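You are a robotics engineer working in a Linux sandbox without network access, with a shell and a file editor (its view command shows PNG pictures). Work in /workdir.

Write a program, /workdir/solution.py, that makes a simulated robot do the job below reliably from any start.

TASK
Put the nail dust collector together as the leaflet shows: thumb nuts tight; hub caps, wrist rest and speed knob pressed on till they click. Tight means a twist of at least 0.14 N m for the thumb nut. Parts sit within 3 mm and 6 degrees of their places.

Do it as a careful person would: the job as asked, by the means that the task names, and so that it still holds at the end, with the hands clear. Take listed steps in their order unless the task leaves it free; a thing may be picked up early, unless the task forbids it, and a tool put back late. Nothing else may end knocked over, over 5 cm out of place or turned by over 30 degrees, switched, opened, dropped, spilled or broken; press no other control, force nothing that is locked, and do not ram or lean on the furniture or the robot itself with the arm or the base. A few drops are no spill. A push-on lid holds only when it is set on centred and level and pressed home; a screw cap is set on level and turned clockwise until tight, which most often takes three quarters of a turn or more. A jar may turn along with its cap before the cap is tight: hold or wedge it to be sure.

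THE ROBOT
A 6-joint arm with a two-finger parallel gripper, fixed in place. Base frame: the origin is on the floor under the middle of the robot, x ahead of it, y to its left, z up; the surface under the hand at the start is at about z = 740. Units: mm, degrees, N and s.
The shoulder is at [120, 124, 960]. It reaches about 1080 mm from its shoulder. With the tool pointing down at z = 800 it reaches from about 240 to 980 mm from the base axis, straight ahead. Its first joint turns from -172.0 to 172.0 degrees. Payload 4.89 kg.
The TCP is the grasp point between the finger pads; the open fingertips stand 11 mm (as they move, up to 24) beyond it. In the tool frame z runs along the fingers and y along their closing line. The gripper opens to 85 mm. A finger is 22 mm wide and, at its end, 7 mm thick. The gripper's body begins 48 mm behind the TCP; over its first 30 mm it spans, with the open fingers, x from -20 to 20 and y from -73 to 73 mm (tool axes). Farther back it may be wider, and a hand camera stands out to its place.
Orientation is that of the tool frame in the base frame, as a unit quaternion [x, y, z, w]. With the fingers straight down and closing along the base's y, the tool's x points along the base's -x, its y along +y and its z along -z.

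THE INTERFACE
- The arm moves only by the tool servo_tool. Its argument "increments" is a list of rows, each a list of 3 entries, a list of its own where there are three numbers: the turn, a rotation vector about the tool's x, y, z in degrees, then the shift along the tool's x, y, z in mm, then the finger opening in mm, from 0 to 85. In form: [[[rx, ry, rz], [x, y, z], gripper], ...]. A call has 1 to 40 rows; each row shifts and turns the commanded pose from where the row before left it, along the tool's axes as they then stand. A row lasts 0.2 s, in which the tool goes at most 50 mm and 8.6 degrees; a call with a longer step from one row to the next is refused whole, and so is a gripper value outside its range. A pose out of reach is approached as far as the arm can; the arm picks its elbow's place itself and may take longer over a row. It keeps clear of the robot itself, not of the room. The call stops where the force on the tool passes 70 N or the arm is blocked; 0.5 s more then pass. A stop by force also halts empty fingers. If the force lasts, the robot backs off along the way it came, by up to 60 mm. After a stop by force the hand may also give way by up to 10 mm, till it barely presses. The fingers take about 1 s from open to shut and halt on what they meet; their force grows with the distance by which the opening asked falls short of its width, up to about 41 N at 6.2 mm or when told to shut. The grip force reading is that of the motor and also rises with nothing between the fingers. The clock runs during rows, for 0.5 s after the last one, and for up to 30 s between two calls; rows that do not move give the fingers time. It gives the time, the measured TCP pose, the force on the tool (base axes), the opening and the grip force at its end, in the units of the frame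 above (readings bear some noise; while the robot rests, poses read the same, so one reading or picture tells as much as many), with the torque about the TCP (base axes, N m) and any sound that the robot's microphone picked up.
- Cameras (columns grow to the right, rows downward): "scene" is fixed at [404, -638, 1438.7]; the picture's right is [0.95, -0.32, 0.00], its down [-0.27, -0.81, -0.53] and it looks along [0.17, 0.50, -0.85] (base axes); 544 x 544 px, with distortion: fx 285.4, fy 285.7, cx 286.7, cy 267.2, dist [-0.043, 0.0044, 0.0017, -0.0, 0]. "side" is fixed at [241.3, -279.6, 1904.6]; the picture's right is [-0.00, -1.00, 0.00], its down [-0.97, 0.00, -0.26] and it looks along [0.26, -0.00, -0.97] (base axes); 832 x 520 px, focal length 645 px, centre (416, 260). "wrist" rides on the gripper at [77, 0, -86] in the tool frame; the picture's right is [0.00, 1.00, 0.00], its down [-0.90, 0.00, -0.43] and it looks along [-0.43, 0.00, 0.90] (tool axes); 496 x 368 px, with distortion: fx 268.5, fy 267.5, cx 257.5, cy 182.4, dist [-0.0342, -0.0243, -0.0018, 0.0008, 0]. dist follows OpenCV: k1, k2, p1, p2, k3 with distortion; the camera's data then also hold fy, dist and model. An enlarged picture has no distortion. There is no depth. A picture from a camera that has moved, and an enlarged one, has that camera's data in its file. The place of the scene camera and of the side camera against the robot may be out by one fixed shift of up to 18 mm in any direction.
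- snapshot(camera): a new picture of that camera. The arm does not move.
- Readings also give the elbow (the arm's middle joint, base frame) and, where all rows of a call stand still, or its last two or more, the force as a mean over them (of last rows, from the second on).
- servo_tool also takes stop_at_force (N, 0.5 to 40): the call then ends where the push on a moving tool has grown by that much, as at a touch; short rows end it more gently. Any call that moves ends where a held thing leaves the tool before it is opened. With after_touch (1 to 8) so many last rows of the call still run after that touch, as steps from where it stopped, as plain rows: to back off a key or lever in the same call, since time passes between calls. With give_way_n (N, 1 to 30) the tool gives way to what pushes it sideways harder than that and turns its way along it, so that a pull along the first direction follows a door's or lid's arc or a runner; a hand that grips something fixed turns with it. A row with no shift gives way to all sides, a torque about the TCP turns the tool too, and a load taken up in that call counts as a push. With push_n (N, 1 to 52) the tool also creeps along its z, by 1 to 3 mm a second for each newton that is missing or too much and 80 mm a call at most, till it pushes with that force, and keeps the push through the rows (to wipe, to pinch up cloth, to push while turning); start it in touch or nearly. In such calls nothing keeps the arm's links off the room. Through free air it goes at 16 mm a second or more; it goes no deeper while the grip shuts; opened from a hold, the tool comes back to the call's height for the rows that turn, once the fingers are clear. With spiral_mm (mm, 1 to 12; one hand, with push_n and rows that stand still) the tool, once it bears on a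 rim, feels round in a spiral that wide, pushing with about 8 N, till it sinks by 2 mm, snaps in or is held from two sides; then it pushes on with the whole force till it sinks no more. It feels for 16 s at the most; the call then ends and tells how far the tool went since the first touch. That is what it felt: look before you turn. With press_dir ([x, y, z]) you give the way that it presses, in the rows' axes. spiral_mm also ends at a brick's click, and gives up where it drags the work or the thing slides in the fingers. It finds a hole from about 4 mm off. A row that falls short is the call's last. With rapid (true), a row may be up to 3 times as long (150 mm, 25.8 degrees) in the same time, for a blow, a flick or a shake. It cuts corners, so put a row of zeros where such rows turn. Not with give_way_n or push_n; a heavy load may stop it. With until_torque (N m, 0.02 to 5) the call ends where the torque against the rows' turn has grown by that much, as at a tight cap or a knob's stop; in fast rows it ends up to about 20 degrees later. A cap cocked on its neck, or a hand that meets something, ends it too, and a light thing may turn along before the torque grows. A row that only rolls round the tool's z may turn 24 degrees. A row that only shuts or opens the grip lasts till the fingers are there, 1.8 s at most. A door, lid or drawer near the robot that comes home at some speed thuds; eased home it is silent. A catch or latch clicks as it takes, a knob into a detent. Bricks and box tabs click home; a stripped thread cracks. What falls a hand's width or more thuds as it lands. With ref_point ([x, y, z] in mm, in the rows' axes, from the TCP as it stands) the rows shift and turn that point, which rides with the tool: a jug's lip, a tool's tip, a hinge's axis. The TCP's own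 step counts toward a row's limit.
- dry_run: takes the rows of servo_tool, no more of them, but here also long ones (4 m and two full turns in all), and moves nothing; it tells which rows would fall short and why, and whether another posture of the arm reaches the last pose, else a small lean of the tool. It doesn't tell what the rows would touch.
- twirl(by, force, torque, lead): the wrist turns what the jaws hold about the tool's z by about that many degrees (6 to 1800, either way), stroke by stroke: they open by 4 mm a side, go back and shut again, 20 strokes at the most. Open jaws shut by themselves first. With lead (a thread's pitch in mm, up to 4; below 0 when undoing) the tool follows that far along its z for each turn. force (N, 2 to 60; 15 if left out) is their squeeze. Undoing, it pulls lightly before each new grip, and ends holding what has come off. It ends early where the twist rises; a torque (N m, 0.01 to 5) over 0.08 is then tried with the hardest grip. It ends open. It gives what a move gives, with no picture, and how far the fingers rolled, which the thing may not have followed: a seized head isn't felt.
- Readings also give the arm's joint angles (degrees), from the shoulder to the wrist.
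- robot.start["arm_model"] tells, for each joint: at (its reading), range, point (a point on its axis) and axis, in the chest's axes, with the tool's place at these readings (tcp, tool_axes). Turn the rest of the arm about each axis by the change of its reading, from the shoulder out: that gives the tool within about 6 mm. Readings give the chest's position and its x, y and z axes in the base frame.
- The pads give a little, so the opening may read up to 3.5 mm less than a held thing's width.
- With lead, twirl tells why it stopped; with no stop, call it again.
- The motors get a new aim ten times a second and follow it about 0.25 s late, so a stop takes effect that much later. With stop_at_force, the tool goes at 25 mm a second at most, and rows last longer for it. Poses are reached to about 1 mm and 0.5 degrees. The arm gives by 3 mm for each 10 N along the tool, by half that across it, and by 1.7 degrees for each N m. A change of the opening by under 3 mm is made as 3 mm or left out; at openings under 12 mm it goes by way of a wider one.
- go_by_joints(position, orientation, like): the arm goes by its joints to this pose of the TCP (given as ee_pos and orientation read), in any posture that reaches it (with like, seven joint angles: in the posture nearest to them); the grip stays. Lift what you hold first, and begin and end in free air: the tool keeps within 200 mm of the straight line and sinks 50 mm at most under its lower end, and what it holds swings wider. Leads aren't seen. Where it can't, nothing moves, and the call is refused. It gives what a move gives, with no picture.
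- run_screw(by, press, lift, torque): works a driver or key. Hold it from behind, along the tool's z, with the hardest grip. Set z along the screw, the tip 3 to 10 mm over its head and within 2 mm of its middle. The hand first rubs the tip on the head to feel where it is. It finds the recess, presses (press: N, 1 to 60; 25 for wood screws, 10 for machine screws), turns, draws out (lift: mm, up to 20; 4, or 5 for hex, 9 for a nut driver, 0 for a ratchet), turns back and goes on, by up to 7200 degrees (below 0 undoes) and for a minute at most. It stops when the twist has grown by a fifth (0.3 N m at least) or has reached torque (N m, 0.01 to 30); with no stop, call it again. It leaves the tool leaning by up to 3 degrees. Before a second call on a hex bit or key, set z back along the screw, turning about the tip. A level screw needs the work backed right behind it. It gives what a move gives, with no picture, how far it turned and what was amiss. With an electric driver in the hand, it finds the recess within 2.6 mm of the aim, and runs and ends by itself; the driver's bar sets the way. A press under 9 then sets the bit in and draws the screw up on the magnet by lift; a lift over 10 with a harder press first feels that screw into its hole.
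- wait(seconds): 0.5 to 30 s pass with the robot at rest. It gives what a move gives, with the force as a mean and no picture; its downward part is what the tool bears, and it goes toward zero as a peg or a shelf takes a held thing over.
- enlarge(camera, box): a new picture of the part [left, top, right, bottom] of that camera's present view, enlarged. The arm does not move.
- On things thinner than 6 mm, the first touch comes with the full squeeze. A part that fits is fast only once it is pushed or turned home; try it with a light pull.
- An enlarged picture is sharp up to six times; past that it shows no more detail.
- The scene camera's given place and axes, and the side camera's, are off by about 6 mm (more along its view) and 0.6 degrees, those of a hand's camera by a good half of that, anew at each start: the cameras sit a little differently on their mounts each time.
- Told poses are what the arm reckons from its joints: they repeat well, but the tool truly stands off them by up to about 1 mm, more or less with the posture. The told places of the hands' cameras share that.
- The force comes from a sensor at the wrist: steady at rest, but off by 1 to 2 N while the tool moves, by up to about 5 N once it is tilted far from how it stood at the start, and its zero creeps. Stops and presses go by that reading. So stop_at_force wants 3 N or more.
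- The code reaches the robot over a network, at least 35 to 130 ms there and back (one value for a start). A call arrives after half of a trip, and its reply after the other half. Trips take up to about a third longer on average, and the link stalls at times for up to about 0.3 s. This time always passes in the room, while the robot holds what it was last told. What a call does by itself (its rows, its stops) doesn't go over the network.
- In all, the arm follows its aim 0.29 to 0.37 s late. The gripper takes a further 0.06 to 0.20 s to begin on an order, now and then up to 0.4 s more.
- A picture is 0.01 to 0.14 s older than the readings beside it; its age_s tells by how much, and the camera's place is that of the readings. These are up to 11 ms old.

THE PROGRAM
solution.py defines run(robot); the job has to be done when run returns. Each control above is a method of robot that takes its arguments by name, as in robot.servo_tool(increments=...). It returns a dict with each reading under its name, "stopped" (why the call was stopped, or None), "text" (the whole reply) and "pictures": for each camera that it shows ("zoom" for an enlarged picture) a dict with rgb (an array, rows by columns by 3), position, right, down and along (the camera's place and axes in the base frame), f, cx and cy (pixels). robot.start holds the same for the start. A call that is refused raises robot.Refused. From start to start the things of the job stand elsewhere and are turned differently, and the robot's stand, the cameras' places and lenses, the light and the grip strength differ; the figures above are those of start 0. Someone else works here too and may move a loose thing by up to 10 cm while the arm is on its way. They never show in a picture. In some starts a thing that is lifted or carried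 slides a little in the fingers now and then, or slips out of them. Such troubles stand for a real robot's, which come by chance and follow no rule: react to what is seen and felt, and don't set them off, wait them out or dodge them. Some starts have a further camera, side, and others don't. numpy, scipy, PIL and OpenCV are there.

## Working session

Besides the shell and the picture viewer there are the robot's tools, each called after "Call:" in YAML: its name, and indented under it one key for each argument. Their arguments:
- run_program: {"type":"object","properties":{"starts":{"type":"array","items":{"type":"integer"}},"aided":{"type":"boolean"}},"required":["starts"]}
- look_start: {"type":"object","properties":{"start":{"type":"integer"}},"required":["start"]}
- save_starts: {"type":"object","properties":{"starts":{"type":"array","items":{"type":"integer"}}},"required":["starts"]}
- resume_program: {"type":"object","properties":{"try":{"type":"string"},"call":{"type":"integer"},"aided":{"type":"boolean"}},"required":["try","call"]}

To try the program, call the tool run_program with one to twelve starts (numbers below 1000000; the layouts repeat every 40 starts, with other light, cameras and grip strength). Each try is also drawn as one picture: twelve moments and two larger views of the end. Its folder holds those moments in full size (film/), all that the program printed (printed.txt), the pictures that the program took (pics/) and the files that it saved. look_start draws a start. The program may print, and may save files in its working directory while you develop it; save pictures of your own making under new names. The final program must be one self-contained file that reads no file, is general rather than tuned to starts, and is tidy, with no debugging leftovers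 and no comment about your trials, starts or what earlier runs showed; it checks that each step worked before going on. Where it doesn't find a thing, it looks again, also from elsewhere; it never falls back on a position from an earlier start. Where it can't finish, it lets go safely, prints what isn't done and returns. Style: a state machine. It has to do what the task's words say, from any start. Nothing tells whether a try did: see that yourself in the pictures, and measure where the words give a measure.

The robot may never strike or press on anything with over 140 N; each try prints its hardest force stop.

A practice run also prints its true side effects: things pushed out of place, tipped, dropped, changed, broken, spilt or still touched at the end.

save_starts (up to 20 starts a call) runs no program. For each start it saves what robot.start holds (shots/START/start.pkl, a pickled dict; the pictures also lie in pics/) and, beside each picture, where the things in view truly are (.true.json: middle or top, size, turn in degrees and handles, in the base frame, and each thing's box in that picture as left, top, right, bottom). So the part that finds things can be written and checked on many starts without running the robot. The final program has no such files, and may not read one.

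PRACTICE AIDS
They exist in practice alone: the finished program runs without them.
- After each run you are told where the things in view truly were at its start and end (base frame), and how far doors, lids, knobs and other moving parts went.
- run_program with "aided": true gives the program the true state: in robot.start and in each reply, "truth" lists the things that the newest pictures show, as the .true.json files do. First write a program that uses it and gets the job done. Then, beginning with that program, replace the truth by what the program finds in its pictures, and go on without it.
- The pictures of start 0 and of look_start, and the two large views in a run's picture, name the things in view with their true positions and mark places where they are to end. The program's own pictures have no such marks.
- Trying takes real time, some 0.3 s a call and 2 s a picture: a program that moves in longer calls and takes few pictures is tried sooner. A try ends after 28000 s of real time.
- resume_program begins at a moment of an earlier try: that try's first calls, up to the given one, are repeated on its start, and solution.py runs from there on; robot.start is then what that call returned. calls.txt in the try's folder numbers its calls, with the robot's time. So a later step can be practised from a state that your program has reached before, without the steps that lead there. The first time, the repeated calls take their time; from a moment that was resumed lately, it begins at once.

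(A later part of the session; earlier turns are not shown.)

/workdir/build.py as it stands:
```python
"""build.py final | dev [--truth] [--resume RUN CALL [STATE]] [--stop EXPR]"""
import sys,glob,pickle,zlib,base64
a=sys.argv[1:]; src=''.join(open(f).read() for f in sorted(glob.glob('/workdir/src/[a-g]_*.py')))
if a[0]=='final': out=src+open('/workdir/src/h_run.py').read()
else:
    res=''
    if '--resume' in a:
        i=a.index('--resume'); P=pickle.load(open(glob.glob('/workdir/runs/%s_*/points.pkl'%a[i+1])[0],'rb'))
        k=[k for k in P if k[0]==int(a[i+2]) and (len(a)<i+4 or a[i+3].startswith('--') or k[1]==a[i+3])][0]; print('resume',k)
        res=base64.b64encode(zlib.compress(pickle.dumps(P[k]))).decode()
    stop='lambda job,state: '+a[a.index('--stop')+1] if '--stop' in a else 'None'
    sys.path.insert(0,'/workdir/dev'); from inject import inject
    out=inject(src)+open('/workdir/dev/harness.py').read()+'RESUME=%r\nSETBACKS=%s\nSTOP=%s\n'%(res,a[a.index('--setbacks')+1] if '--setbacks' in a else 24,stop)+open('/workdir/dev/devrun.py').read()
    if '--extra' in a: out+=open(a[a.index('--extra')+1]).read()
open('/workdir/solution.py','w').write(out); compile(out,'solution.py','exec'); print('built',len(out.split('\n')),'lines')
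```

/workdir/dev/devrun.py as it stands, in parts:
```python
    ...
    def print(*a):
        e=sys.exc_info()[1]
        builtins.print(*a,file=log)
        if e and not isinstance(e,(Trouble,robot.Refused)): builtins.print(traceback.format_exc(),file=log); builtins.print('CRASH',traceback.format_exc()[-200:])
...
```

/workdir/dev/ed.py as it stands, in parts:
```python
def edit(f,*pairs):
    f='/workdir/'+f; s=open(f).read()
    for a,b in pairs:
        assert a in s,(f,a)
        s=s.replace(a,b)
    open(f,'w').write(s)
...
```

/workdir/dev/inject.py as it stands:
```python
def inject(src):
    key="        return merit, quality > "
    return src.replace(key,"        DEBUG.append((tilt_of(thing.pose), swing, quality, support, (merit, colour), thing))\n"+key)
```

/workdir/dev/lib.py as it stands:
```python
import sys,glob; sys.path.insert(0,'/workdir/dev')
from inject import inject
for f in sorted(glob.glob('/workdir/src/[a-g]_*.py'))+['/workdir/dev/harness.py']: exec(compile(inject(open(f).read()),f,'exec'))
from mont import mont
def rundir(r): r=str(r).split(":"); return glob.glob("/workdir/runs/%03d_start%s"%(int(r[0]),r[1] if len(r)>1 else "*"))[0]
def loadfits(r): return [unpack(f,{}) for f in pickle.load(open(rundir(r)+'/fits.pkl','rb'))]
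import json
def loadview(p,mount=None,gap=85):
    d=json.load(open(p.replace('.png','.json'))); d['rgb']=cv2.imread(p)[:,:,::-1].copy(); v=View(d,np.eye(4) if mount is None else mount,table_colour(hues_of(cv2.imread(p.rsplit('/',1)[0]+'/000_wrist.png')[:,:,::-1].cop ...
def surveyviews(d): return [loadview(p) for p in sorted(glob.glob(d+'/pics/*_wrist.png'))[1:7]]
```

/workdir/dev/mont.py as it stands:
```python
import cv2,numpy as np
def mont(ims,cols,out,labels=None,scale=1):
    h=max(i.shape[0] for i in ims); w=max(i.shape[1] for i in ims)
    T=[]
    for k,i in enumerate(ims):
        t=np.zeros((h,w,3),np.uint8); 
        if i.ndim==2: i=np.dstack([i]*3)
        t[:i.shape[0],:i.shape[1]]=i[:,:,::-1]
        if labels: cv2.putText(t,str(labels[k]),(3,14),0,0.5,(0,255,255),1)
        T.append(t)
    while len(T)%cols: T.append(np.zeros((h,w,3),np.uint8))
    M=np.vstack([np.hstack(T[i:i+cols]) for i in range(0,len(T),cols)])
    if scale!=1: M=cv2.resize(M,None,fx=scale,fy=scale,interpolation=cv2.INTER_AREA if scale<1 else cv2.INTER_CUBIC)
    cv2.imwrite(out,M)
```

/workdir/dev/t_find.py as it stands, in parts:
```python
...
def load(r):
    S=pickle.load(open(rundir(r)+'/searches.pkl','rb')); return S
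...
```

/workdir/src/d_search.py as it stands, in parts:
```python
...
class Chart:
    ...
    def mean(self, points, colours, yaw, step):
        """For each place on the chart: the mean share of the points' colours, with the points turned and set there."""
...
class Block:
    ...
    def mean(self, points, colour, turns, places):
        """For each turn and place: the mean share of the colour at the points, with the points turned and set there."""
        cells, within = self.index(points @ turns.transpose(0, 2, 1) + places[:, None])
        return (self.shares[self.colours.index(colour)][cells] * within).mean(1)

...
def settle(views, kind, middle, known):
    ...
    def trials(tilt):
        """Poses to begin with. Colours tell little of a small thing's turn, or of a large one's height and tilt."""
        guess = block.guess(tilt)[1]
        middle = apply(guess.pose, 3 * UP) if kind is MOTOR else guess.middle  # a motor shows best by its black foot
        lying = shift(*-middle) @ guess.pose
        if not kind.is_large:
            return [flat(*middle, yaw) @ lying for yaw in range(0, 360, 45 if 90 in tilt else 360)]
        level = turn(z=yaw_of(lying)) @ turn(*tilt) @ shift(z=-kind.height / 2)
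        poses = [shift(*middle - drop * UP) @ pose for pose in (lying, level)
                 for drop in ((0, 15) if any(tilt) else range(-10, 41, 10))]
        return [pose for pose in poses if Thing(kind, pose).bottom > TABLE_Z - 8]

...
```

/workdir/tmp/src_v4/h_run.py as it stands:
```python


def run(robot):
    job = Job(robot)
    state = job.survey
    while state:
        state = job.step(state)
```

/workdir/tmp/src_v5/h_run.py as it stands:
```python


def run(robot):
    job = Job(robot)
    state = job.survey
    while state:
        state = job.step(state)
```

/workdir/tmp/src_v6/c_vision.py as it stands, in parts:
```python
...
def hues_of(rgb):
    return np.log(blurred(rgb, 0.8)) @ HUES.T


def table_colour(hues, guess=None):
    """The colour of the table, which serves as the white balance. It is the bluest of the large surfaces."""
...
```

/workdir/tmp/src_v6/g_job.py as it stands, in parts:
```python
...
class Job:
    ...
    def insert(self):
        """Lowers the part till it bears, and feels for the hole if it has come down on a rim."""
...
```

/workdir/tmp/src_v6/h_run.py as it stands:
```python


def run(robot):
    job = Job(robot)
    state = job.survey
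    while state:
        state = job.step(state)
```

```bash
cd /workdir && time python dev/t_settle.py 30:26/6 30:26/7 30:26/5 30:15/3 30:15/4 30:6/4 30:6/5 30:12/3 30:1/3 30:1/4 28:39/2 30:33/5 2>&1 | cut -c1-200
```

```text
BAD 30:26/6 rest t90: t90 e12 q0.39 c0.88 s12 rival -0.01
BAD 30:26/7 rest t90: t90 e11 q0.39 c0.85 s11 rival -0.01
ok  30:26/5 rest t145: t147 e1 q0.74 c0.91 s-1 rival 0.08
ok  30:15/3 rest t31: t33 e1 q0.82 c0.96 s-0 rival 0.07
ok  30:15/4 rest t31: t33 e1 q0.83 c0.96 s-0 rival 0.06
ok  30:6/4 rest t37: t37 e0 q0.86 c0.88 s0 rival 0.06
ok  30:6/5 rest t43: t45 e1 q0.85 c0.90 s0 rival 0.16
ok  30:12/3 rest t15: t16 e1 q0.93 c0.96 s1 rival 0.04
ok  30:1/3 rest t91: t91 e1 q0.75 c0.88 s-5 rival 0.24
ok  30:1/4 rest t0: t1 e1 q0.75 c0.96 s-1 rival 0.09
BAD 28:39/2 rest t90: t90 e22 q0.47 c0.73 s-3 rival 0.03
Traceback (most recent call last):
  File "/workdir/dev/t_settle.py", line 23, in <module>
    for o in multiprocessing.Pool(2).imap(work,jobs()): print(o,flush=True)
             ~~~~~~~~~~~~~~~~~~~~~~~~~~~~^^^^^^^^^^^^^
IndexError: list index out of range
real	5m7.889s
user	9m49.382s
sys	0m3.995s
```

```bash
cd /workdir && python - <<'E'
import sys; sys.path.insert(0,'/workdir/dev')
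from ed import *
edit('src/d_search.py',
("for drop in ((0, 15) if any(tilt) else range(-10, 41, 10))]","for drop in ((0, 15, 30) if any(tilt) else range(-10, 41, 10))]"))
E
python build.py dev; time python dev/t_settle.py 30:26/6 30:26/7 2>&1 | cut -c1-200; python dev/showsettle.py 4 30:26/6n 30:16/2n 2>&1 | tail -3
```

```text
built 2069 lines
ok  30:26/6 rest t90: t90 e1 q0.79 c0.90 s-0 rival -0.00
ok  30:26/7 rest t90: t90 e1 q0.80 c0.87 s-0 rival -0.00
real	1m8.850s
user	2m13.151s
sys	0m0.939s
```

View /workdir/tmp/a.png

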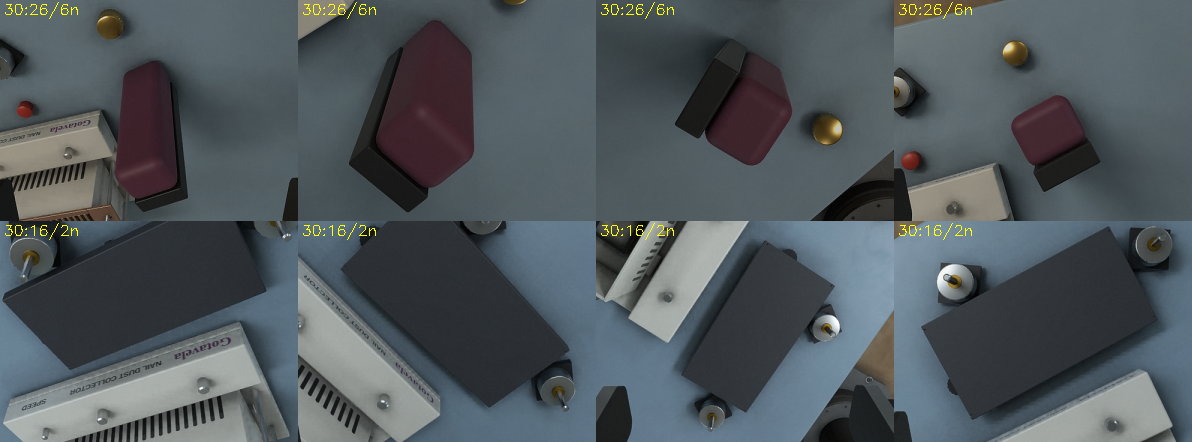

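```bash
cd /workdir && cat src/a_geometry.py src/c_vision.py; sed -n 1,95p src/d_search.py
```

```text
"""Puts the nail dust collector together as its leaflet shows.

Every part is known as a set of convex solids. The hand camera finds the parts by colour and then fits
their outlines; the same solids keep the arm clear of things. A state machine (class Job) takes the
parts one by one through locate, pick, carry, insert, fasten and check.
Units: mm, degrees, N. Poses are 4 x 4 matrices in the base frame.
"""
import itertools
import math
from dataclasses import dataclass, replace
from functools import cached_property

import cv2
import numpy as np
from numpy.linalg import inv, norm
from scipy import ndimage
from scipy.spatial import ConvexHull
from scipy.spatial.transform import Rotation

TABLE_Z = 740.0
UP = np.array([0.0, 0.0, 1.0])


# ---------------------------------------------------------------- geometry

def shift(x=0.0, y=0.0, z=0.0):
    pose = np.eye(4)
    pose[:3, 3] = x, y, z
    return pose


def turn(x=0.0, y=0.0, z=0.0):
    """A turn by this rotation vector."""
    pose = np.eye(4)
    pose[:3, :3] = cv2.Rodrigues(np.radians([float(x), float(y), float(z)]))[0]
    return pose


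def flat(x, y, z, yaw=0.0):
    return shift(x, y, z) @ turn(z=yaw)


def nudge(step):
    """The pose for six numbers: a shift, then a rotation vector."""
    return shift(*step[:3]) @ turn(*step[3:])


def steps_of(pose):
    return np.r_[pose[:3, 3], Rotation.from_matrix(pose[:3, :3]).as_rotvec(degrees=True)]


def apply(pose, points):
    return np.asarray(points, float) @ pose[:3, :3].T + pose[:3, 3]


def unit(vectors):
    return vectors / np.maximum(norm(vectors, axis=-1, keepdims=True), 1e-9)


def wrap(angle, period=360.0):
    return (angle + period / 2) % period - period / 2


def yaw_of(pose):
    return math.degrees(math.atan2(pose[1, 0], pose[0, 0]))


def tilt_of(pose):
    return math.degrees(math.acos(np.clip(pose[2, 2], -1, 1)))


def heading(angle):
    return np.array([math.cos(math.radians(angle)), math.sin(math.radians(angle)), 0.0])


def hand_down(position, yaw, lean=0.0):
    """A tool pose with the fingers down and the camera looking toward yaw; lean swings the fingers that way."""
    return flat(*position, yaw) @ turn(y=180.0 - lean)


def outside(points, low, high):
    """How far the points are outside a box."""
    return norm(np.maximum(np.maximum(low - points, points - high), 0), axis=-1)


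class Solid:
    """A convex piece of a thing. Only pieces that are 'sharp' lend their outline to a fit."""

    def __init__(self, points, colour, sharp=True):
        self.points = np.asarray(points, float)
        self.planes = np.unique(ConvexHull(self.points).equations.round(5), axis=0)
        self.low, self.high = self.points.min(0), self.points.max(0)
        self.colour, self.sharp = colour, sharp

    def skin(self, spacing):
        """Points along all edges of the piece, at most this far apart."""
        pairs = {tuple(sorted(pair)) for face in ConvexHull(self.points).simplices
                 for pair in itertools.combinations(face, 2)}
        points = np.vstack([np.linspace(*self.points[[a, b]], 2 + int(norm(self.points[a] - self.points[b]) / spacing))
                            for a, b in pairs])
        return points[np.unique((points / (0.6 * spacing)).round(), axis=0, return_index=True)[1]]

    @cached_property
    def rim(self):
        return self.points if norm(self.high - self.low) < 100 else np.vstack([self.points, self.skin(25)])

    def distance(self, points):
        """How far each point is from the piece (a lower bound); below zero within it."""
        across = (self.planes[:, :3] @ points.T + self.planes[:, 3:]).max(0)
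        return np.where(across > 0, np.maximum(across, outside(points, self.low, self.high)), across)

    def inside(self, count):
        """Random points within the piece."""
        points = np.random.default_rng(0).uniform(self.low, self.high, (200 * count, 3))
        return points[self.distance(points) < 0][:count]


def box(xs, ys, zs, colour, sharp=True):
    return Solid(list(itertools.product(xs, ys, zs)), colour, sharp)


def lathe(rings, colour, at=(0, 0), sharp=True):
    """A round piece from its (radius, height) rings."""
    return Solid([radius * heading(angle) + (*at, z) for radius, z in rings for angle in range(0, 360, 12)],
                 colour, sharp)


def cushion(half_x, half_y, zs, fillet, colour):
    arc = (0, 22.5, 45, 67.5, 90)
    corner = [(half_x - fillet, half_y - fillet, (zs[1] - zs[0]) / 2 - fillet)
              + fillet * (math.cos(math.radians(up)) * heading(around) + math.sin(math.radians(up)) * UP)
              for up in arc for around in arc]
    points = np.vstack([np.array(corner) * signs for signs in itertools.product((1, -1), repeat=3)])
    return Solid(points + UP * sum(zs) / 2, colour)


def walls(half_x, half_y, thickness, zs, colour, at=(0, 0)):
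    (x, y), inner_x, inner_y = at, half_x - thickness, half_y - thickness
    return ([box((x + s * inner_x, x + s * half_x), (y - half_y, y + half_y), zs, colour) for s in (1, -1)]
            + [box((x - half_x, x + half_x), (y + s * inner_y, y + s * half_y), zs, colour) for s in (1, -1)])


# ---------------------------------------------------------------- seeing: outlines

# Colours against the table's, on a log scale: (lightness, red over green, blue over green), and how much each varies.
COLOURS = {"table": ((-0.1, 0.01, -0.01), (0.3, 0.04, 0.035)),
           "white": ((0.12, 0.15, -0.125), (0.3, 0.035, 0.035)),
           "steel": ((-0.35, 0.13, -0.11), (0.25, 0.04, 0.04)),
           "black": ((-1.1, 0.08, -0.05), (0.28, 0.07, 0.07)),
           "hole": ((-1.7, 0.1, -0.06), (0.2, 0.07, 0.07)),
           "hand": ((-1.3, 0.12, -0.1), (0.3, 0.05, 0.05)),
           "teal": ((-0.5, -0.65, -0.06), (0.35, 0.22, 0.06)),
           "red": ((-0.48, 0.87, -0.16), (0.3, 0.2, 0.08)),
           "gold": ((-0.35, 0.27, -0.57), (0.4, 0.08, 0.12)),
           "plum": ((-0.54, 0.53, 0.11), (0.25, 0.1, 0.06)),
           "copper": ((-0.35, 0.32, -0.17), (0.25, 0.1, 0.07)),
           "paper": ((-0.48, 0.19, -0.27), (0.25, 0.035, 0.04))}
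HUES = np.array([[1 / 3, 1 / 3, 1 / 3], [1, -1, 0], [0, -1, 1]], np.float32)
EDGE_INSET = 0.34
CAMERA = shift(76.5, 0, -86.4) @ turn(y=-25.5) @ turn(z=90)


def tones(logs):
    """Log colours on a scale on which a change of hue counts for more than shade does."""
    return logs - 0.55 * logs.mean(-1, keepdims=True)


LIT = {name: tones(inv(HUES) @ middle) for name, (middle, _) in COLOURS.items()}
SHADED = dict(LIT, white=LIT["white"] - 0.2, steel=LIT["steel"] + 0.25)


def blurred(rgb, width):
    return cv2.GaussianBlur(rgb.astype(np.float32), (0, 0), width) + 12


def sample(image, pixels):
    """The image's values at a grid of pixels."""
    return cv2.remap(image, pixels.astype(np.float32), None, cv2.INTER_LINEAR, borderMode=cv2.BORDER_REPLICATE)


def hues_of(rgb):
    return np.log(blurred(rgb, 0.8)) @ HUES.T


def table_colour(hues, guess=None):
    """The colour of the table, which serves as the white balance. It is the bluest of the large surfaces."""
    hues = hues.reshape(-1, 3)
    lit = hues[hues[:, 0] > 4.3]
    if guess is None:
        order = np.argsort(lit[:, 1] - lit[:, 2])
        guess = np.median(lit[order[:len(order) // 4]], axis=0)
    table = lit[norm(lit[:, 1:] - guess[1:], axis=1) < 0.06]
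    return np.median(table, axis=0) if len(table) > 0.03 * len(hues) else guess


class View:
    """A picture of the hand camera.

    mount corrects the told place of the camera, table is the table's colour, and hiding lists what is in the way.
    """

    def __init__(self, picture, mount, table, hiding=()):
        self.rgb, self.mount, self.table, self.hiding = picture["rgb"], mount, table, list(hiding)
        self.size = np.array(self.rgb.shape[1::-1])
        self.focus = np.array([picture["f"], picture.get("fy", picture["f"])])
        self.centre = np.array([picture["cx"], picture["cy"]]) - 0.5
        self.warp = np.array(picture["dist"], float) if "dist" in picture else None
        self.told = shift(*picture["position"])
        self.told[:3, :3] = Rotation.from_matrix(
            np.column_stack([picture["right"], picture["down"], picture["along"]])).as_matrix()

    @property
    def pose(self):
        return self.told @ self.mount

    @cached_property
    def tones(self):
        """The log scale is taken as straight about each pixel's surroundings, so that it doesn't shift edges."""
        around = blurred(self.rgb, 3.5)
        return tones(np.log(around) + blurred(self.rgb, 0.7) / around - 1)

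    @cached_property
    def shares(self):
        """For each colour, a map of how surely each pixel has it."""
        hues = hues_of(self.rgb)
        hues -= table_colour(hues, self.table)
        odds = {name: (1 + (((hues - middle) / spread) ** 2).sum(2) / 6) ** -4.5
                for name, (middle, spread) in COLOURS.items() if name not in ("hole", "hand")}
        total = sum(odds.values()) + 0.003
        shares = {name: (odd / total).astype(np.float32) for name, odd in odds.items()}
        white, steel, black = shares["white"], shares["steel"], shares["black"]
        return dict(shares, white=white + 0.8 * steel, steel=steel + white + 0.5 * black,
                    black=black + 0.3 * steel, hole=black + 0.3 * steel)

    def project(self, points):
        local = apply(inv(self.pose), points)
        x, y = (local[:, :2] / np.maximum(local[:, 2:], 1.0)).T
        if self.warp is not None:
            k1, k2, p1, p2, k3 = self.warp
            r2 = np.minimum(x * x + y * y, 1.6)
            radial = 1 + r2 * (k1 + r2 * (k2 + r2 * k3))
            x, y = (x * radial + 2 * p1 * x * y + p2 * (r2 + 2 * x * x),
                    y * radial + 2 * p2 * x * y + p1 * (r2 + 2 * y * y))
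        return np.column_stack([x, y]) * self.focus + self.centre

    def shows(self, pixels):
        return ((pixels > 3) & (pixels < self.size - 4)).all(1)

    def render(self, things):
        """Maps at half the picture's size: how far off the nearest thing is, and its colour."""
        pixels = np.stack(np.meshgrid(*(np.arange(0.5, size + 0.5, 2) for size in self.size)), axis=-1)
        ideal = cv2.undistortPoints((pixels.reshape(-1, 2) - self.centre) / self.focus, np.eye(3), self.warp)[:, 0]
        rays = unit(np.column_stack([ideal, np.ones(len(ideal))]))
        return [values.reshape(pixels.shape[:2])
                for values in cast([*self.hiding, *things], self.pose[:3, 3], apply(self.pose, rays))]


def passing(origin, rays, body):
    """Which of the rays pass through the ball round a solid or a kind of thing."""
    middle, size = (body.low + body.high) / 2 - origin, body.high - body.low
    return np.flatnonzero(middle @ middle - (rays @ middle) ** 2 < size @ size / 4)


def cast(things, eye, points):
    """What the rays from the eye through the points meet first: how far beyond the point (mm), and its colour."""
    rays, depth = unit(points - eye), norm(points - eye, axis=1)
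    first = (TABLE_Z - 1 - eye[2]) / np.minimum(rays[:, 2], -1e-6)
    colour = np.full(len(points), "table", object)
    for thing in things:
        origin, local = apply(inv(thing.pose), eye), rays @ thing.pose[:3, :3]
        for solid in thing.kind.solids if len(passing(origin, local, thing.kind)) else ():
            near = passing(origin, local, solid)
            if len(near):
                slope = local[near] @ solid.planes[:, :3].T
                at = -(solid.planes[:, :3] @ origin + solid.planes[:, 3]) / np.where(slope == 0, 1e-9, slope)
                enter, leave = np.where(slope < 0, at, -1e9).max(1), np.where(slope >= 0, at, 1e9).min(1)
                hit = (0 < enter) & (enter < leave) & (enter < first[near])
                first[near[hit]], colour[near[hit]] = enter[hit], solid.colour
    return first - depth, colour


class Outline:
    """The edges of a thing that should show in a view, and how strongly the picture has an edge near each.

    reach (mm) is how far to either side is searched.
    """

    def __init__(self, view, thing, others, reach):
        self.view = view
        eye = view.pose[:3, 3]
        points, along, outward, own = self._silhouettes(thing)
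        pixel = norm(points - eye, axis=1, keepdims=True) / view.focus[0]
        scene = [thing, *view.hiding, *others]
        beyond, inner = cast(scene, eye, points - 1.2 * pixel * outward)
        outer = cast(scene, eye, points + 1.5 * pixel * outward)[1]
        keep = (view.shows(view.project(points)) & (inner == own) & (outer != own) & (outer != "hand")
                & (cast(scene, eye, points)[0] > -0.8))
        self.points, self.pixel = points[keep], pixel[keep, 0]
        self.count = len(self.points)
        if self.count:
            self.own, self.outer = own[keep], outer[keep]
            self._probe(along[keep], outward[keep], max(2.5, reach / np.median(self.pixel)))

    def _silhouettes(self, thing):
        eye, found = self.view.pose[:3, 3], [(np.zeros((0, 3)),) * 3 + (np.zeros(0, object),)]
        for solid in thing.kind.solids:
            corners = apply(thing.pose, solid.points)
            local = apply(inv(self.view.pose), corners)
            if not solid.sharp or local[:, 2].min() < 5:
                continue
            pixels = (local[:, :2] / local[:, 2:] * self.view.focus).astype(np.float32)
            start = cv2.convexHull(pixels, returnPoints=False)[:, 0]
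            end = np.roll(start, -1)
            lengths = norm(pixels[end] - pixels[start], axis=1)
            run = np.r_[0, np.cumsum(lengths)]
            at = np.linspace(0, run[-1], int(np.clip(run[-1] / 5, 10, 500)), endpoint=False) + 0.01
            side = np.searchsorted(run, at) - 1
            chord = corners[end[side]] - corners[start[side]]
            points = corners[start[side]] + chord * ((at - run[side]) / lengths[side])[:, None]
            outward = unit(np.cross(chord, points - eye))
            outward *= np.sign(((points - corners.mean(0)) * outward).sum(1))[:, None]
            found.append((points, unit(chord), outward, np.full(len(points), solid.colour, object)))
        return [np.concatenate(column) for column in zip(*found)]

    def _probe(self, along, outward, reach):
        view = self.view
        pixels = view.project(self.points)
        tangent = unit(view.project(self.points + 0.1 * along) - pixels)
        normal = tangent[:, ::-1] * (1, -1)
        normal *= np.sign(((view.project(self.points + 0.1 * outward) - pixels) * normal).sum(1))[:, None]
        self.gradient = np.column_stack([((view.project(self.points + 0.1 * axis) - pixels) * normal).sum(1) / 0.1
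                                         for axis in np.eye(3)])
        offsets = np.arange(-2 * math.ceil(reach) - 2, 2 * math.ceil(reach) + 3) / 2
        grid = (pixels - EDGE_INSET * normal)[:, None] + offsets[:, None] * normal[:, None]
        profile = sum(sample(view.tones, grid + aside * tangent[:, None]) for aside in (-1.2, 0, 1.2)) / 3
        contrasts = unit(np.array([[tone[a] - tone[b] for tone in (LIT, SHADED)] for a, b in zip(self.outer, self.own)]))
        self.offsets, self.grid = offsets[1:-1], grid[:, 1:-1]
        self.strength = ((profile[:, 2:] - profile[:, :-2]) @ contrasts.transpose(0, 2, 1) * (1, 0.6)).max(2)

    @cached_property
    def evidence(self):
        """Like strength, from 0 to 1; an edge counts for less unless the right colours lie on its two sides."""
        sides = np.zeros(self.strength.shape, np.float32)
        for colours, sign in ((self.outer, 1), (self.own, -1)):
            for colour in set(colours):
                sides[colours == colour] += sign * sample(self.view.shares[colour], self.grid[colours == colour])
        step = cv2.filter2D(sides, -1, np.array([[-0.2] * 5 + [0] * 3 + [0.2] * 5]), borderType=cv2.BORDER_REPLICATE)
        return (np.tanh(np.maximum(self.strength, 0) / 0.1) * (0.15 + 0.85 * np.clip(step, 0, 1))).astype(np.float32)

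    def jacobian(self, frame):
        """Pixels of edge travel for each mm and degree that the thing moves in this frame."""
        lever = np.cross(self.points - frame[:3, 3], self.gradient)
        return np.hstack([self.gradient @ frame[:3, :3], np.radians(lever @ frame[:3, :3])])

    def edges(self):
        """For each point: how far off the picture's edge is (pixels), and whether there is one."""
        left, middle, right = self.strength[:, :-2], self.strength[:, 1:-1], self.strength[:, 2:]
        peaks = np.where((middle >= left) & (middle >= right), middle, 0)
        best = np.argmax(peaks * np.exp(-0.8 * (self.offsets[1:-1] / self.offsets[-1]) ** 2), axis=1)
        a, b, c, peak = (values[np.arange(self.count), best] for values in (left, middle, right, peaks))
        between = np.clip(0.5 * (a - c) / np.minimum(a - 2 * b + c, -1e-6), -0.5, 0.5)
        return self.offsets[best + 1] + 0.5 * between, peak > 0.025

    def support(self, travel, slack):
        """The edge strength met by each column of edge travels, allowing for some pixels of slack."""
        width = 2 * int(2 * slack) + 1
        strength = np.pad(cv2.blur(cv2.dilate(self.evidence, np.ones((1, width))), (width, 1)), ((0, 0), (1, 1)))
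        column = np.clip(((travel - self.offsets[0]) * 2 + 1.5).astype(int), 0, strength.shape[1] - 1)
        return np.take_along_axis(strength, column, axis=1).sum(0)

    def matched(self):
        offset, found = self.edges()
        return (found & (abs(offset) < 0.9 + 0.2 / self.pixel)).sum()

    def equations(self, jacobian, step, slack):
        """Robust normal equations for a step; points along one edge share their errors, so they weigh little."""
        offset, found = self.edges()
        noise = np.hypot(0.4, 0.12 / self.pixel)
        miss = (offset - jacobian @ step) / np.maximum(1.5 * noise, slack / self.pixel)
        weighted = jacobian.T * (found / (1 + miss ** 2) ** 2 / noise ** 2 * min(1, 40 / self.count))
        return weighted @ jacobian, weighted @ offset


def search_step(outlines, frame, spread):
    """The step within the spread that lays the outlines on the most edges, by narrowing random search."""
    random = np.random.default_rng(0)
    jacobians = [outline.jacobian(frame) for outline in outlines]
    travel = np.median(np.concatenate([norm(jacobian * spread, axis=1) for jacobian in jacobians]))
    steps = random.uniform(-1, 1, (3000, 6)) * spread
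    for share in (0.14, 0.06, 0.025):
        score = sum(o.support(j @ steps.T, share * travel) for o, j in zip(outlines, jacobians))
        score *= 1 - 0.04 * ((steps / np.maximum(spread, 1e-6)) ** 2).sum(1)
        best = steps[np.argsort(-score)[:20]]
        steps = np.repeat(best, 60, axis=0) + random.normal(0, 0.6 * share, (1200, 6)) * spread
    return best[0]


def fit(views, thing, others, spread, frame=None):
    """Lays the thing's outline on the pictures.

    spread: how far it may be off, along and about the axes of the frame (its own, if none is given).
    Returns the fitted thing, and the share of its outline that was found.
    """
    spread = np.asarray(spread, float)
    frame = thing.pose if frame is None else frame
    offset = inv(frame) @ thing.pose
    prior = np.diag(1 / np.maximum(spread, 1e-3) ** 2)
    wide = spread[:3].max() + np.radians(spread[3:].max()) * thing.kind.radius
    total = np.zeros(6)
    for reach in (wide, 1.5, 0.8, 0.6) if wide > 1.5 else (wide, 0.8, 0.6):
        thing = Thing(thing.kind, frame @ nudge(total) @ offset)
        outlines = [o for o in (Outline(view, thing, others, reach) for view in views) if o.count]
        count = sum(outline.count for outline in outlines)
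        if count < 12:
            return thing, 0.0
        moved = frame @ shift(*total[:3])
        if reach > 1.5:
            total = search_step(outlines, moved, spread)
            continue
        step, jacobians = np.zeros(6), [outline.jacobian(moved) for outline in outlines]
        for slack in (reach / 2, reach / 4, 0):
            sums = [o.equations(j, step, slack) for o, j in zip(outlines, jacobians)]
            step = np.linalg.solve(prior + sum(s[0] for s in sums), sum(s[1] for s in sums) - prior @ total)
        total = total + step
    return Thing(thing.kind, frame @ nudge(total) @ offset), sum(outline.matched() for outline in outlines) / count


def refit(views, thing, others, spreads, frame=None):
    """Like fit, with ever wider spreads; what a wider one finds counts only if it is plainly better."""
    best, quality = thing, -1.0
    for spread in spreads:
        if quality < 0.85:
            found, better = fit(views, thing, others, spread, frame)
            if better > quality + 0.1:
                best, quality = found, better
    return best, quality


def shown(views, thing, others):
    """How many points of the thing's outline the views should show."""
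    return sum(Outline(view, thing, others, 0).count for view in views)


def calibrate(views, thing, others):
    """Fits the camera's mount and the thing's pose to views of the thing from all sides."""
    prior = np.diag(1 / np.array([4, 4, 8, 0.6, 0.6, 0.6, 20, 20, 0.5, 1e-3, 1e-3, 20]) ** 2)
    pose, total = thing.pose, np.zeros(12)
    for reach in (8, 6, 4, 2.5, 1.5, 0.8, 0.6):
        outlines = [o for o in (Outline(view, thing, others, reach) for view in views) if o.count]
        jacobians = [np.hstack([-o.jacobian(o.view.pose), o.jacobian(thing.pose)]) for o in outlines]
        step = np.zeros(12)
        for slack in (reach, reach / 2, reach / 4):
            sums = [o.equations(j, step, slack) for o, j in zip(outlines, jacobians)]
            step = np.linalg.solve(prior + sum(s[0] for s in sums), sum(s[1] for s in sums) - prior @ total)
        total += step
        thing = Thing(thing.kind, pose @ nudge(total[6:]))
        for view in views:
            view.mount = nudge(total[:6])
    return nudge(total[:6]), thing, sum(o.matched() for o in outlines) / max(1, sum(o.count for o in outlines))


# ---------------------------------------------------------------- seeing: finding things

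def cover(view, things, grow):
    """A map of the pixels that these things take up, grown by some pixels."""
    mask = np.zeros(view.size[::-1], np.uint8)
    for thing in things:
        for solid in thing.kind.solids:
            points = apply(thing.pose, solid.rim)
            local = apply(inv(view.pose), points)
            points = points[(local[:, 2] > 10) & (norm(local[:, :2], axis=1) < 3 * local[:, 2])]
            if len(points) > 2:
                cv2.fillConvexPoly(mask, cv2.convexHull(view.project(points).round().astype(np.int32)), 1)
    return cv2.dilate(mask, np.ones((2 * grow + 1, 2 * grow + 1), np.uint8))


def likeness(views, thing, others):
    """How well the pictures' colours agree with the thing where it should show (0 to 1), and how much of it shows."""
    points = apply(thing.pose, thing.kind.filling[0])
    agreed, shown = [], np.zeros(len(points), bool)
    for view in views:
        pixels, eye = view.project(points), view.pose[:3, 3]
        beyond, colours = cast([thing], eye, points)
        seen = view.shows(pixels) & (beyond < cast([*view.hiding, *others], eye, points)[0]) & (colours != "table")
        agreed += [view.shares[colour][y, x] for colour, (x, y) in zip(colours[seen], pixels[seen].round().astype(int))]
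        shown |= seen
    return np.mean(agreed) if agreed else 0.0, shown.mean()


def is_taken(thing, known):
    """Whether known things already take up the thing's place."""
    points = apply(thing.pose, thing.kind.filling[0])
    return any((other.distance(points) < 1).mean() > 0.3 for other in known)


def pattern(thing, rise):
    """Points in the thing whose colour shows from above, their colours, and a ring of points just outside it.

    The points are raised toward its surface by this much at most.
    """
    inside, colours = apply(thing.pose, thing.kind.filling[0]), thing.kind.filling[1]
    beyond, on_top = cast([thing], thing.place + 1e4 * UP, inside)
    inside[:, 2] += np.minimum(-beyond, rise)
    skin, top = thing.skin, thing.bottom + 130
    shown = np.flatnonzero(((on_top == colours) | (on_top == "hole")) & (inside[:, 2] < top))[:70]
    sides = ConvexHull(skin[:, :2]).equations
    depths = skin[:, :2] @ sides[:, :2].T + sides[:, 2]
    outer = np.random.default_rng(0).permutation(np.flatnonzero((depths.max(1) > -1.5) & (skin[:, 2] < top)))[:50]
    ring = skin[outer]
    ring[:, :2] += (5 + 0.07 * thing.kind.radius) * sides[depths[outer].argmax(1), :2]
    return inside[shown], colours[shown], ring


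class Chart:
    """The colours that the views show over a patch of the table, level by level, where no known thing hides them."""

    def __init__(self, views, known, middle, half, cell):
        self.views, self.known, self.cell = views, known, cell
        self.low = np.asarray(middle[:2]) - half
        self.grid = np.stack(np.meshgrid(*(np.arange(low, low + 2 * size, cell)
                                           for low, size in zip(self.low, np.broadcast_to(half, 2)))), axis=-1)
        self.clear = [1 - np.maximum(cover(view, known, 1), cover(view, view.hiding, 7)).astype(np.float32)
                      for view in views]
        self.pixels, self.levels = {}, {}

    def level(self, colour, z):
        """The share of this colour at this height; a guess where nothing shows."""
        if z not in self.pixels:
            points = np.column_stack([self.grid.reshape(-1, 2), np.full(self.grid[..., 0].size, z)])
            self.pixels[z] = [view.project(points).reshape(self.grid.shape).astype(np.float32) for view in self.views]
        if (colour, z) not in self.levels:
            share, weight = 0.02, 0.05
            for view, clear, pixels in zip(self.views, self.clear, self.pixels[z]):
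                share = share + cv2.remap(view.shares[colour] * clear, pixels, None, cv2.INTER_LINEAR)
                weight = weight + cv2.remap(clear, pixels, None, cv2.INTER_LINEAR)
            self.levels[colour, z] = share / weight
        return self.levels[colour, z]

    def mean(self, points, colours, yaw, step):
        """For each place on the chart: the mean share of the points' colours, with the points turned and set there."""
        cells = (apply(turn(z=yaw), points)[:, :2] / self.cell).round().astype(int)
        rows, columns = self.grid.shape[:2]
        total = np.zeros((rows, columns), np.float32)
        for (x, y), z, colour in zip(cells, points[:, 2], colours):
            level = self.level(colour, step * round(z / step))
            if abs(x) < columns and abs(y) < rows:
                total[max(0, -y):rows - max(0, y), max(0, -x):columns - max(0, x)] += \
                    level[max(0, y):rows + min(0, y), max(0, x):columns + min(0, x)]
        return total / len(points)

    def guesses(self, lying, count):
        """The likeliest poses of a thing that lies like this one, but elsewhere and turned."""
        kind = lying.kind
        inside, colours, ring = pattern(lying, 15)
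        period = (kind.period if kind.period >= 90 else 1) if tilt_of(lying.pose) < 20 else 360
        first, last = (-60, 60) if kind is LEAFLET else (0, period)
```

Call:
save_starts:
  starts: [1000,1001,1002,1003,1004,1005,1006,1007,1008,1009,1010,1011,1012,1013,1014,1015,1016,1017,1018,1019]

```text
shots/1000: start.pkl, pics/000_scene.true.json, pics/000_wrist.true.json, pics/000_side.true.json
shots/1001: start.pkl, pics/000_scene.true.json, pics/000_wrist.true.json, pics/000_side.true.json
shots/1002: start.pkl, pics/000_scene.true.json, pics/000_wrist.true.json, pics/000_side.true.json
shots/1003: start.pkl, pics/000_scene.true.json, pics/000_wrist.true.json, pics/000_side.true.json
shots/1004: start.pkl, pics/000_scene.true.json, pics/000_wrist.true.json, pics/000_side.true.json
shots/1005: start.pkl, pics/000_scene.true.json, pics/000_wrist.true.json, pics/000_side.true.json
shots/1006: start.pkl, pics/000_scene.true.json, pics/000_wrist.true.json, pics/000_side.true.json
shots/1007: start.pkl, pics/000_scene.true.json, pics/000_wrist.true.json, pics/000_side.true.json
shots/1008: start.pkl, pics/000_scene.true.json, pics/000_wrist.true.json, pics/000_side.true.json
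shots/1009: start.pkl, pics/000_scene.true.json, pics/000_wrist.true.json, pics/000_side.true.json
shots/1010: start.pkl, pics/000_scene.true.json, pics/000_wrist.true.json, pics/000_side.true.json
shots/1011: start.pkl, pics/000_scene.true.json, pics/000_wrist.true.json, pics/000_side.true.json
shots/1012: start.pkl, pics/000_scene.true.json, pics/000_wrist.true.json, pics/000_side.true.json
shots/1013: start.pkl, pics/000_scene.true.json, pics/000_wrist.true.json, pics/000_side.true.json
shots/1014: start.pkl, pics/000_scene.true.json, pics/000_wrist.true.json, pics/000_side.true.json
shots/1015: start.pkl, pics/000_scene.true.json, pics/000_wrist.true.json, pics/000_side.true.json
shots/1016: start.pkl, pics/000_scene.true.json, pics/000_wrist.true.json, pics/000_side.true.json
shots/1017: start.pkl, pics/000_scene.true.json, pics/000_wrist.true.json, pics/000_side.true.json
shots/1018: start.pkl, pics/000_scene.true.json, pics/000_wrist.true.json, pics/000_side.true.json
shots/1019: start.pkl, pics/000_scene.true.json, pics/000_wrist.true.json, pics/000_side.true.json
```

```bash
cd /workdir; ls shots | sort -n | tr '\n' ' ' | cut -c1-600; ls shots/1000 shots/1000/pics
```

```text
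0 1 2 3 4 5 6 7 8 9 10 11 12 13 14 15 16 17 18 19 20 21 22 23 24 25 26 27 28 29 30 31 32 33 34 35 36 37 38 39 1000 1001 1002 1003 1004 1005 1006 1007 1008 1009 1010 1011 1012 1013 1014 1015 1016 1017 1018 1019 
shots/1000:
pics
start.pkl

shots/1000/pics:
000_scene.json
000_scene.png
000_scene.true.json
000_side.json
000_side.png
000_side.true.json
000_wrist.json
000_wrist.png
000_wrist.true.json
```

Call:
save_starts:
  starts: [1020,1021,1022,1023,1024,1025,1026,1027,1028,1029,1030,1031,1032,1033,1034,1035,1036,1037,1038,1039]

```text
shots/1020: start.pkl, pics/000_scene.true.json, pics/000_wrist.true.json, pics/000_side.true.json
shots/1021: start.pkl, pics/000_scene.true.json, pics/000_wrist.true.json, pics/000_side.true.json
shots/1022: start.pkl, pics/000_scene.true.json, pics/000_wrist.true.json, pics/000_side.true.json
shots/1023: start.pkl, pics/000_scene.true.json, pics/000_wrist.true.json, pics/000_side.true.json
shots/1024: start.pkl, pics/000_scene.true.json, pics/000_wrist.true.json, pics/000_side.true.json
shots/1025: start.pkl, pics/000_scene.true.json, pics/000_wrist.true.json, pics/000_side.true.json
shots/1026: start.pkl, pics/000_scene.true.json, pics/000_wrist.true.json, pics/000_side.true.json
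shots/1027: start.pkl, pics/000_scene.true.json, pics/000_wrist.true.json, pics/000_side.true.json
shots/1028: start.pkl, pics/000_scene.true.json, pics/000_wrist.true.json, pics/000_side.true.json
shots/1029: start.pkl, pics/000_scene.true.json, pics/000_wrist.true.json, pics/000_side.true.json
shots/1030: start.pkl, pics/000_scene.true.json, pics/000_wrist.true.json, pics/000_side.true.json
shots/1031: start.pkl, pics/000_scene.true.json, pics/000_wrist.true.json, pics/000_side.true.json
shots/1032: start.pkl, pics/000_scene.true.json, pics/000_wrist.true.json, pics/000_side.true.json
shots/1033: start.pkl, pics/000_scene.true.json, pics/000_wrist.true.json, pics/000_side.true.json
shots/1034: start.pkl, pics/000_scene.true.json, pics/000_wrist.true.json, pics/000_side.true.json
shots/1035: start.pkl, pics/000_scene.true.json, pics/000_wrist.true.json, pics/000_side.true.json
shots/1036: start.pkl, pics/000_scene.true.json, pics/000_wrist.true.json, pics/000_side.true.json
shots/1037: start.pkl, pics/000_scene.true.json, pics/000_wrist.true.json, pics/000_side.true.json
shots/1038: start.pkl, pics/000_scene.true.json, pics/000_wrist.true.json, pics/000_side.true.json
shots/1039: start.pkl, pics/000_scene.true.json, pics/000_wrist.true.json, pics/000_side.true.json
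```

Call:
save_starts:
  starts: [1040,1041,1042,1043,1044,1045,1046,1047,1048,1049,1050,1051,1052,1053,1054,1055,1056,1057,1058,1059]

```text
shots/1040: start.pkl, pics/000_scene.true.json, pics/000_wrist.true.json, pics/000_side.true.json
shots/1041: start.pkl, pics/000_scene.true.json, pics/000_wrist.true.json, pics/000_side.true.json
shots/1042: start.pkl, pics/000_scene.true.json, pics/000_wrist.true.json, pics/000_side.true.json
shots/1043: start.pkl, pics/000_scene.true.json, pics/000_wrist.true.json, pics/000_side.true.json
shots/1044: start.pkl, pics/000_scene.true.json, pics/000_wrist.true.json, pics/000_side.true.json
shots/1045: start.pkl, pics/000_scene.true.json, pics/000_wrist.true.json, pics/000_side.true.json
shots/1046: start.pkl, pics/000_scene.true.json, pics/000_wrist.true.json, pics/000_side.true.json
shots/1047: start.pkl, pics/000_scene.true.json, pics/000_wrist.true.json, pics/000_side.true.json
shots/1048: start.pkl, pics/000_scene.true.json, pics/000_wrist.true.json, pics/000_side.true.json
shots/1049: start.pkl, pics/000_scene.true.json, pics/000_wrist.true.json, pics/000_side.true.json
shots/1050: start.pkl, pics/000_scene.true.json, pics/000_wrist.true.json, pics/000_side.true.json
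shots/1051: start.pkl, pics/000_scene.true.json, pics/000_wrist.true.json, pics/000_side.true.json
shots/1052: start.pkl, pics/000_scene.true.json, pics/000_wrist.true.json, pics/000_side.true.json
shots/1053: start.pkl, pics/000_scene.true.json, pics/000_wrist.true.json, pics/000_side.true.json
shots/1054: start.pkl, pics/000_scene.true.json, pics/000_wrist.true.json, pics/000_side.true.json
shots/1055: start.pkl, pics/000_scene.true.json, pics/000_wrist.true.json, pics/000_side.true.json
shots/1056: start.pkl, pics/000_scene.true.json, pics/000_wrist.true.json, pics/000_side.true.json
shots/1057: start.pkl, pics/000_scene.true.json, pics/000_wrist.true.json, pics/000_side.true.json
shots/1058: start.pkl, pics/000_scene.true.json, pics/000_wrist.true.json, pics/000_side.true.json
shots/1059: start.pkl, pics/000_scene.true.json, pics/000_wrist.true.json, pics/000_side.true.json
```

Call:
save_starts:
  starts: [1060,1061,1062,1063,1064,1065,1066,1067,1068,1069,1070,1071,1072,1073,1074,1075,1076,1077,1078,1079]

```text
shots/1060: start.pkl, pics/000_scene.true.json, pics/000_wrist.true.json, pics/000_side.true.json
shots/1061: start.pkl, pics/000_scene.true.json, pics/000_wrist.true.json, pics/000_side.true.json
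shots/1062: start.pkl, pics/000_scene.true.json, pics/000_wrist.true.json, pics/000_side.true.json
shots/1063: start.pkl, pics/000_scene.true.json, pics/000_wrist.true.json, pics/000_side.true.json
shots/1064: start.pkl, pics/000_scene.true.json, pics/000_wrist.true.json, pics/000_side.true.json
shots/1065: start.pkl, pics/000_scene.true.json, pics/000_wrist.true.json, pics/000_side.true.json
shots/1066: start.pkl, pics/000_scene.true.json, pics/000_wrist.true.json, pics/000_side.true.json
shots/1067: start.pkl, pics/000_scene.true.json, pics/000_wrist.true.json, pics/000_side.true.json
shots/1068: start.pkl, pics/000_scene.true.json, pics/000_wrist.true.json, pics/000_side.true.json
shots/1069: start.pkl, pics/000_scene.true.json, pics/000_wrist.true.json, pics/000_side.true.json
shots/1070: start.pkl, pics/000_scene.true.json, pics/000_wrist.true.json, pics/000_side.true.json
shots/1071: start.pkl, pics/000_scene.true.json, pics/000_wrist.true.json, pics/000_side.true.json
shots/1072: start.pkl, pics/000_scene.true.json, pics/000_wrist.true.json, pics/000_side.true.json
shots/1073: start.pkl, pics/000_scene.true.json, pics/000_wrist.true.json, pics/000_side.true.json
shots/1074: start.pkl, pics/000_scene.true.json, pics/000_wrist.true.json, pics/000_side.true.json
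shots/1075: start.pkl, pics/000_scene.true.json, pics/000_wrist.true.json, pics/000_side.true.json
shots/1076: start.pkl, pics/000_scene.true.json, pics/000_wrist.true.json, pics/000_side.true.json
shots/1077: start.pkl, pics/000_scene.true.json, pics/000_wrist.true.json, pics/000_side.true.json
shots/1078: start.pkl, pics/000_scene.true.json, pics/000_wrist.true.json, pics/000_side.true.json
shots/1079: start.pkl, pics/000_scene.true.json, pics/000_wrist.true.json, pics/000_side.true.json
```

Call:
save_starts:
  starts: [1080,1081,1082,1083,1084,1085,1086,1087,1088,1089,1090,1091,1092,1093,1094,1095,1096,1097,1098,1099]

```text
shots/1080: start.pkl, pics/000_scene.true.json, pics/000_wrist.true.json, pics/000_side.true.json
shots/1081: start.pkl, pics/000_scene.true.json, pics/000_wrist.true.json, pics/000_side.true.json
shots/1082: start.pkl, pics/000_scene.true.json, pics/000_wrist.true.json, pics/000_side.true.json
shots/1083: start.pkl, pics/000_scene.true.json, pics/000_wrist.true.json, pics/000_side.true.json
shots/1084: start.pkl, pics/000_scene.true.json, pics/000_wrist.true.json, pics/000_side.true.json
shots/1085: start.pkl, pics/000_scene.true.json, pics/000_wrist.true.json, pics/000_side.true.json
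shots/1086: start.pkl, pics/000_scene.true.json, pics/000_wrist.true.json, pics/000_side.true.json
shots/1087: start.pkl, pics/000_scene.true.json, pics/000_wrist.true.json, pics/000_side.true.json
shots/1088: start.pkl, pics/000_scene.true.json, pics/000_wrist.true.json, pics/000_side.true.json
shots/1089: start.pkl, pics/000_scene.true.json, pics/000_wrist.true.json, pics/000_side.true.json
shots/1090: start.pkl, pics/000_scene.true.json, pics/000_wrist.true.json, pics/000_side.true.json
shots/1091: start.pkl, pics/000_scene.true.json, pics/000_wrist.true.json, pics/000_side.true.json
shots/1092: start.pkl, pics/000_scene.true.json, pics/000_wrist.true.json, pics/000_side.true.json
shots/1093: start.pkl, pics/000_scene.true.json, pics/000_wrist.true.json, pics/000_side.true.json
shots/1094: start.pkl, pics/000_scene.true.json, pics/000_wrist.true.json, pics/000_side.true.json
shots/1095: start.pkl, pics/000_scene.true.json, pics/000_wrist.true.json, pics/000_side.true.json
shots/1096: start.pkl, pics/000_scene.true.json, pics/000_wrist.true.json, pics/000_side.true.json
shots/1097: start.pkl, pics/000_scene.true.json, pics/000_wrist.true.json, pics/000_side.true.json
shots/1098: start.pkl, pics/000_scene.true.json, pics/000_wrist.true.json, pics/000_side.true.json
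shots/1099: start.pkl, pics/000_scene.true.json, pics/000_wrist.true.json, pics/000_side.true.json
```

Call:
save_starts:
  starts: [1100,1101,1102,1103,1104,1105,1106,1107,1108,1109,1110,1111,1112,1113,1114,1115,1116,1117,1118,1119]

```text
shots/1100: start.pkl, pics/000_scene.true.json, pics/000_wrist.true.json, pics/000_side.true.json
shots/1101: start.pkl, pics/000_scene.true.json, pics/000_wrist.true.json, pics/000_side.true.json
shots/1102: start.pkl, pics/000_scene.true.json, pics/000_wrist.true.json, pics/000_side.true.json
shots/1103: start.pkl, pics/000_scene.true.json, pics/000_wrist.true.json, pics/000_side.true.json
shots/1104: start.pkl, pics/000_scene.true.json, pics/000_wrist.true.json, pics/000_side.true.json
shots/1105: start.pkl, pics/000_scene.true.json, pics/000_wrist.true.json, pics/000_side.true.json
shots/1106: start.pkl, pics/000_scene.true.json, pics/000_wrist.true.json, pics/000_side.true.json
shots/1107: start.pkl, pics/000_scene.true.json, pics/000_wrist.true.json, pics/000_side.true.json
shots/1108: start.pkl, pics/000_scene.true.json, pics/000_wrist.true.json, pics/000_side.true.json
shots/1109: start.pkl, pics/000_scene.true.json, pics/000_wrist.true.json, pics/000_side.true.json
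shots/1110: start.pkl, pics/000_scene.true.json, pics/000_wrist.true.json, pics/000_side.true.json
shots/1111: start.pkl, pics/000_scene.true.json, pics/000_wrist.true.json, pics/000_side.true.json
shots/1112: start.pkl, pics/000_scene.true.json, pics/000_wrist.true.json, pics/000_side.true.json
shots/1113: start.pkl, pics/000_scene.true.json, pics/000_wrist.true.json, pics/000_side.true.json
shots/1114: start.pkl, pics/000_scene.true.json, pics/000_wrist.true.json, pics/000_side.true.json
shots/1115: start.pkl, pics/000_scene.true.json, pics/000_wrist.true.json, pics/000_side.true.json
shots/1116: start.pkl, pics/000_scene.true.json, pics/000_wrist.true.json, pics/000_side.true.json
shots/1117: start.pkl, pics/000_scene.true.json, pics/000_wrist.true.json, pics/000_side.true.json
shots/1118: start.pkl, pics/000_scene.true.json, pics/000_wrist.true.json, pics/000_side.true.json
shots/1119: start.pkl, pics/000_scene.true.json, pics/000_wrist.true.json, pics/000_side.true.json
```

```bash
cd /workdir; cat > dev/light.py <<'E'
exec(open('/workdir/dev/lib.py').read())
rows={}
for d in glob.glob('/workdir/shots/*'):
    s=pickle.load(open(d+'/start.pkl','rb')); p=s['pictures']['wrist']; rgb=p['rgb']; h=hues_of(rgb); t=table_colour(h)
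    m=norm(h[...,1:]-t[1:],axis=2)<0.05
    g=rgb.astype(np.float32).mean(2); inner=cv2.erode(m.astype(np.uint8),np.ones((9,9)))>0
    noise=np.median(abs(g-cv2.GaussianBlur(g,(0,0),1.5))[inner])/np.exp(t[0])*100
    gr=lambda s:np.percentile(norm(np.gradient(cv2.GaussianBlur(g,(0,0),s)),axis=0),99.5)
    rows[int(d.split('/')[-1])]=(*t,m.mean(),noise,gr(0.5)/gr(2),(rgb.max(2)>=254).mean(),p['f'],s['ee_pos'][2],s['chest position'][2])
N=np.array(sorted(rows)); A=np.array([rows[n] for n in N])
for i,name in enumerate('light r/g b/g share noise sharp sat f eez chest'.split()):
    o=np.argsort(A[:,i]); old=A[N<100,i]
    print(name,'old %.2f..%.2f'%(old.min(),old.max()),'low',[(int(N[k]),round(float(A[k,i]),2)) for k in o[:3]],'high',[(int(N[k]),round(float(A[k,i]),2)) for k in o[-3:]])
E
python dev/light.py
```

```text
light old 4.76..5.19 low [(26, 4.76), (1041, 4.78), (0, 4.78)] high [(30, 5.19), (1008, 5.22), (1007, 5.29)]
r/g old -0.21..-0.03 low [(1029, -0.23), (1089, -0.22), (1111, -0.22)] high [(1015, -0.07), (1007, -0.04), (21, -0.03)]
b/g old 0.03..0.14 low [(1015, -0.0), (1037, 0.01), (1028, 0.02)] high [(1029, 0.14), (1117, 0.15), (1111, 0.17)]
share old 0.12..0.57 low [(1059, 0.12), (36, 0.12), (32, 0.13)] high [(1113, 0.55), (1080, 0.56), (18, 0.57)]
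noise old 0.28..1.05 low [(1118, 0.25), (1005, 0.27), (1115, 0.27)] high [(31, 1.05), (1080, 1.1), (1066, 1.16)]
sharp old 1.74..2.43 low [(1059, 1.61), (1115, 1.66), (1010, 1.7)] high [(1090, 2.42), (1066, 2.42), (2, 2.43)]
sat old 0.00..0.00 low [(0, 0.0), (3, 0.0), (7, 0.0)] high [(1008, 0.0), (1015, 0.01), (1007, 0.02)]
f old 268.50..268.50 low [(0, 268.5), (1, 268.5), (2, 268.5)] high [(1117, 268.5), (1118, 268.5), (1119, 268.5)]
eez old 985.30..1087.10 low [(32, 985.3), (1059, 988.7), (1097, 989.5)] high [(1026, 1092.4), (1119, 1092.8), (1024, 1093.1)]
chest old 959.80..960.20 low [(1053, 959.6), (13, 959.8), (1005, 959.8)] high [(1044, 960.2), (1114, 960.2), (1119, 960.3)]
```

```bash
cd /workdir && rm -rf tmp/src_v7 && cp -r src tmp/src_v7 && python build.py dev
```

```text
built 2069 lines
```

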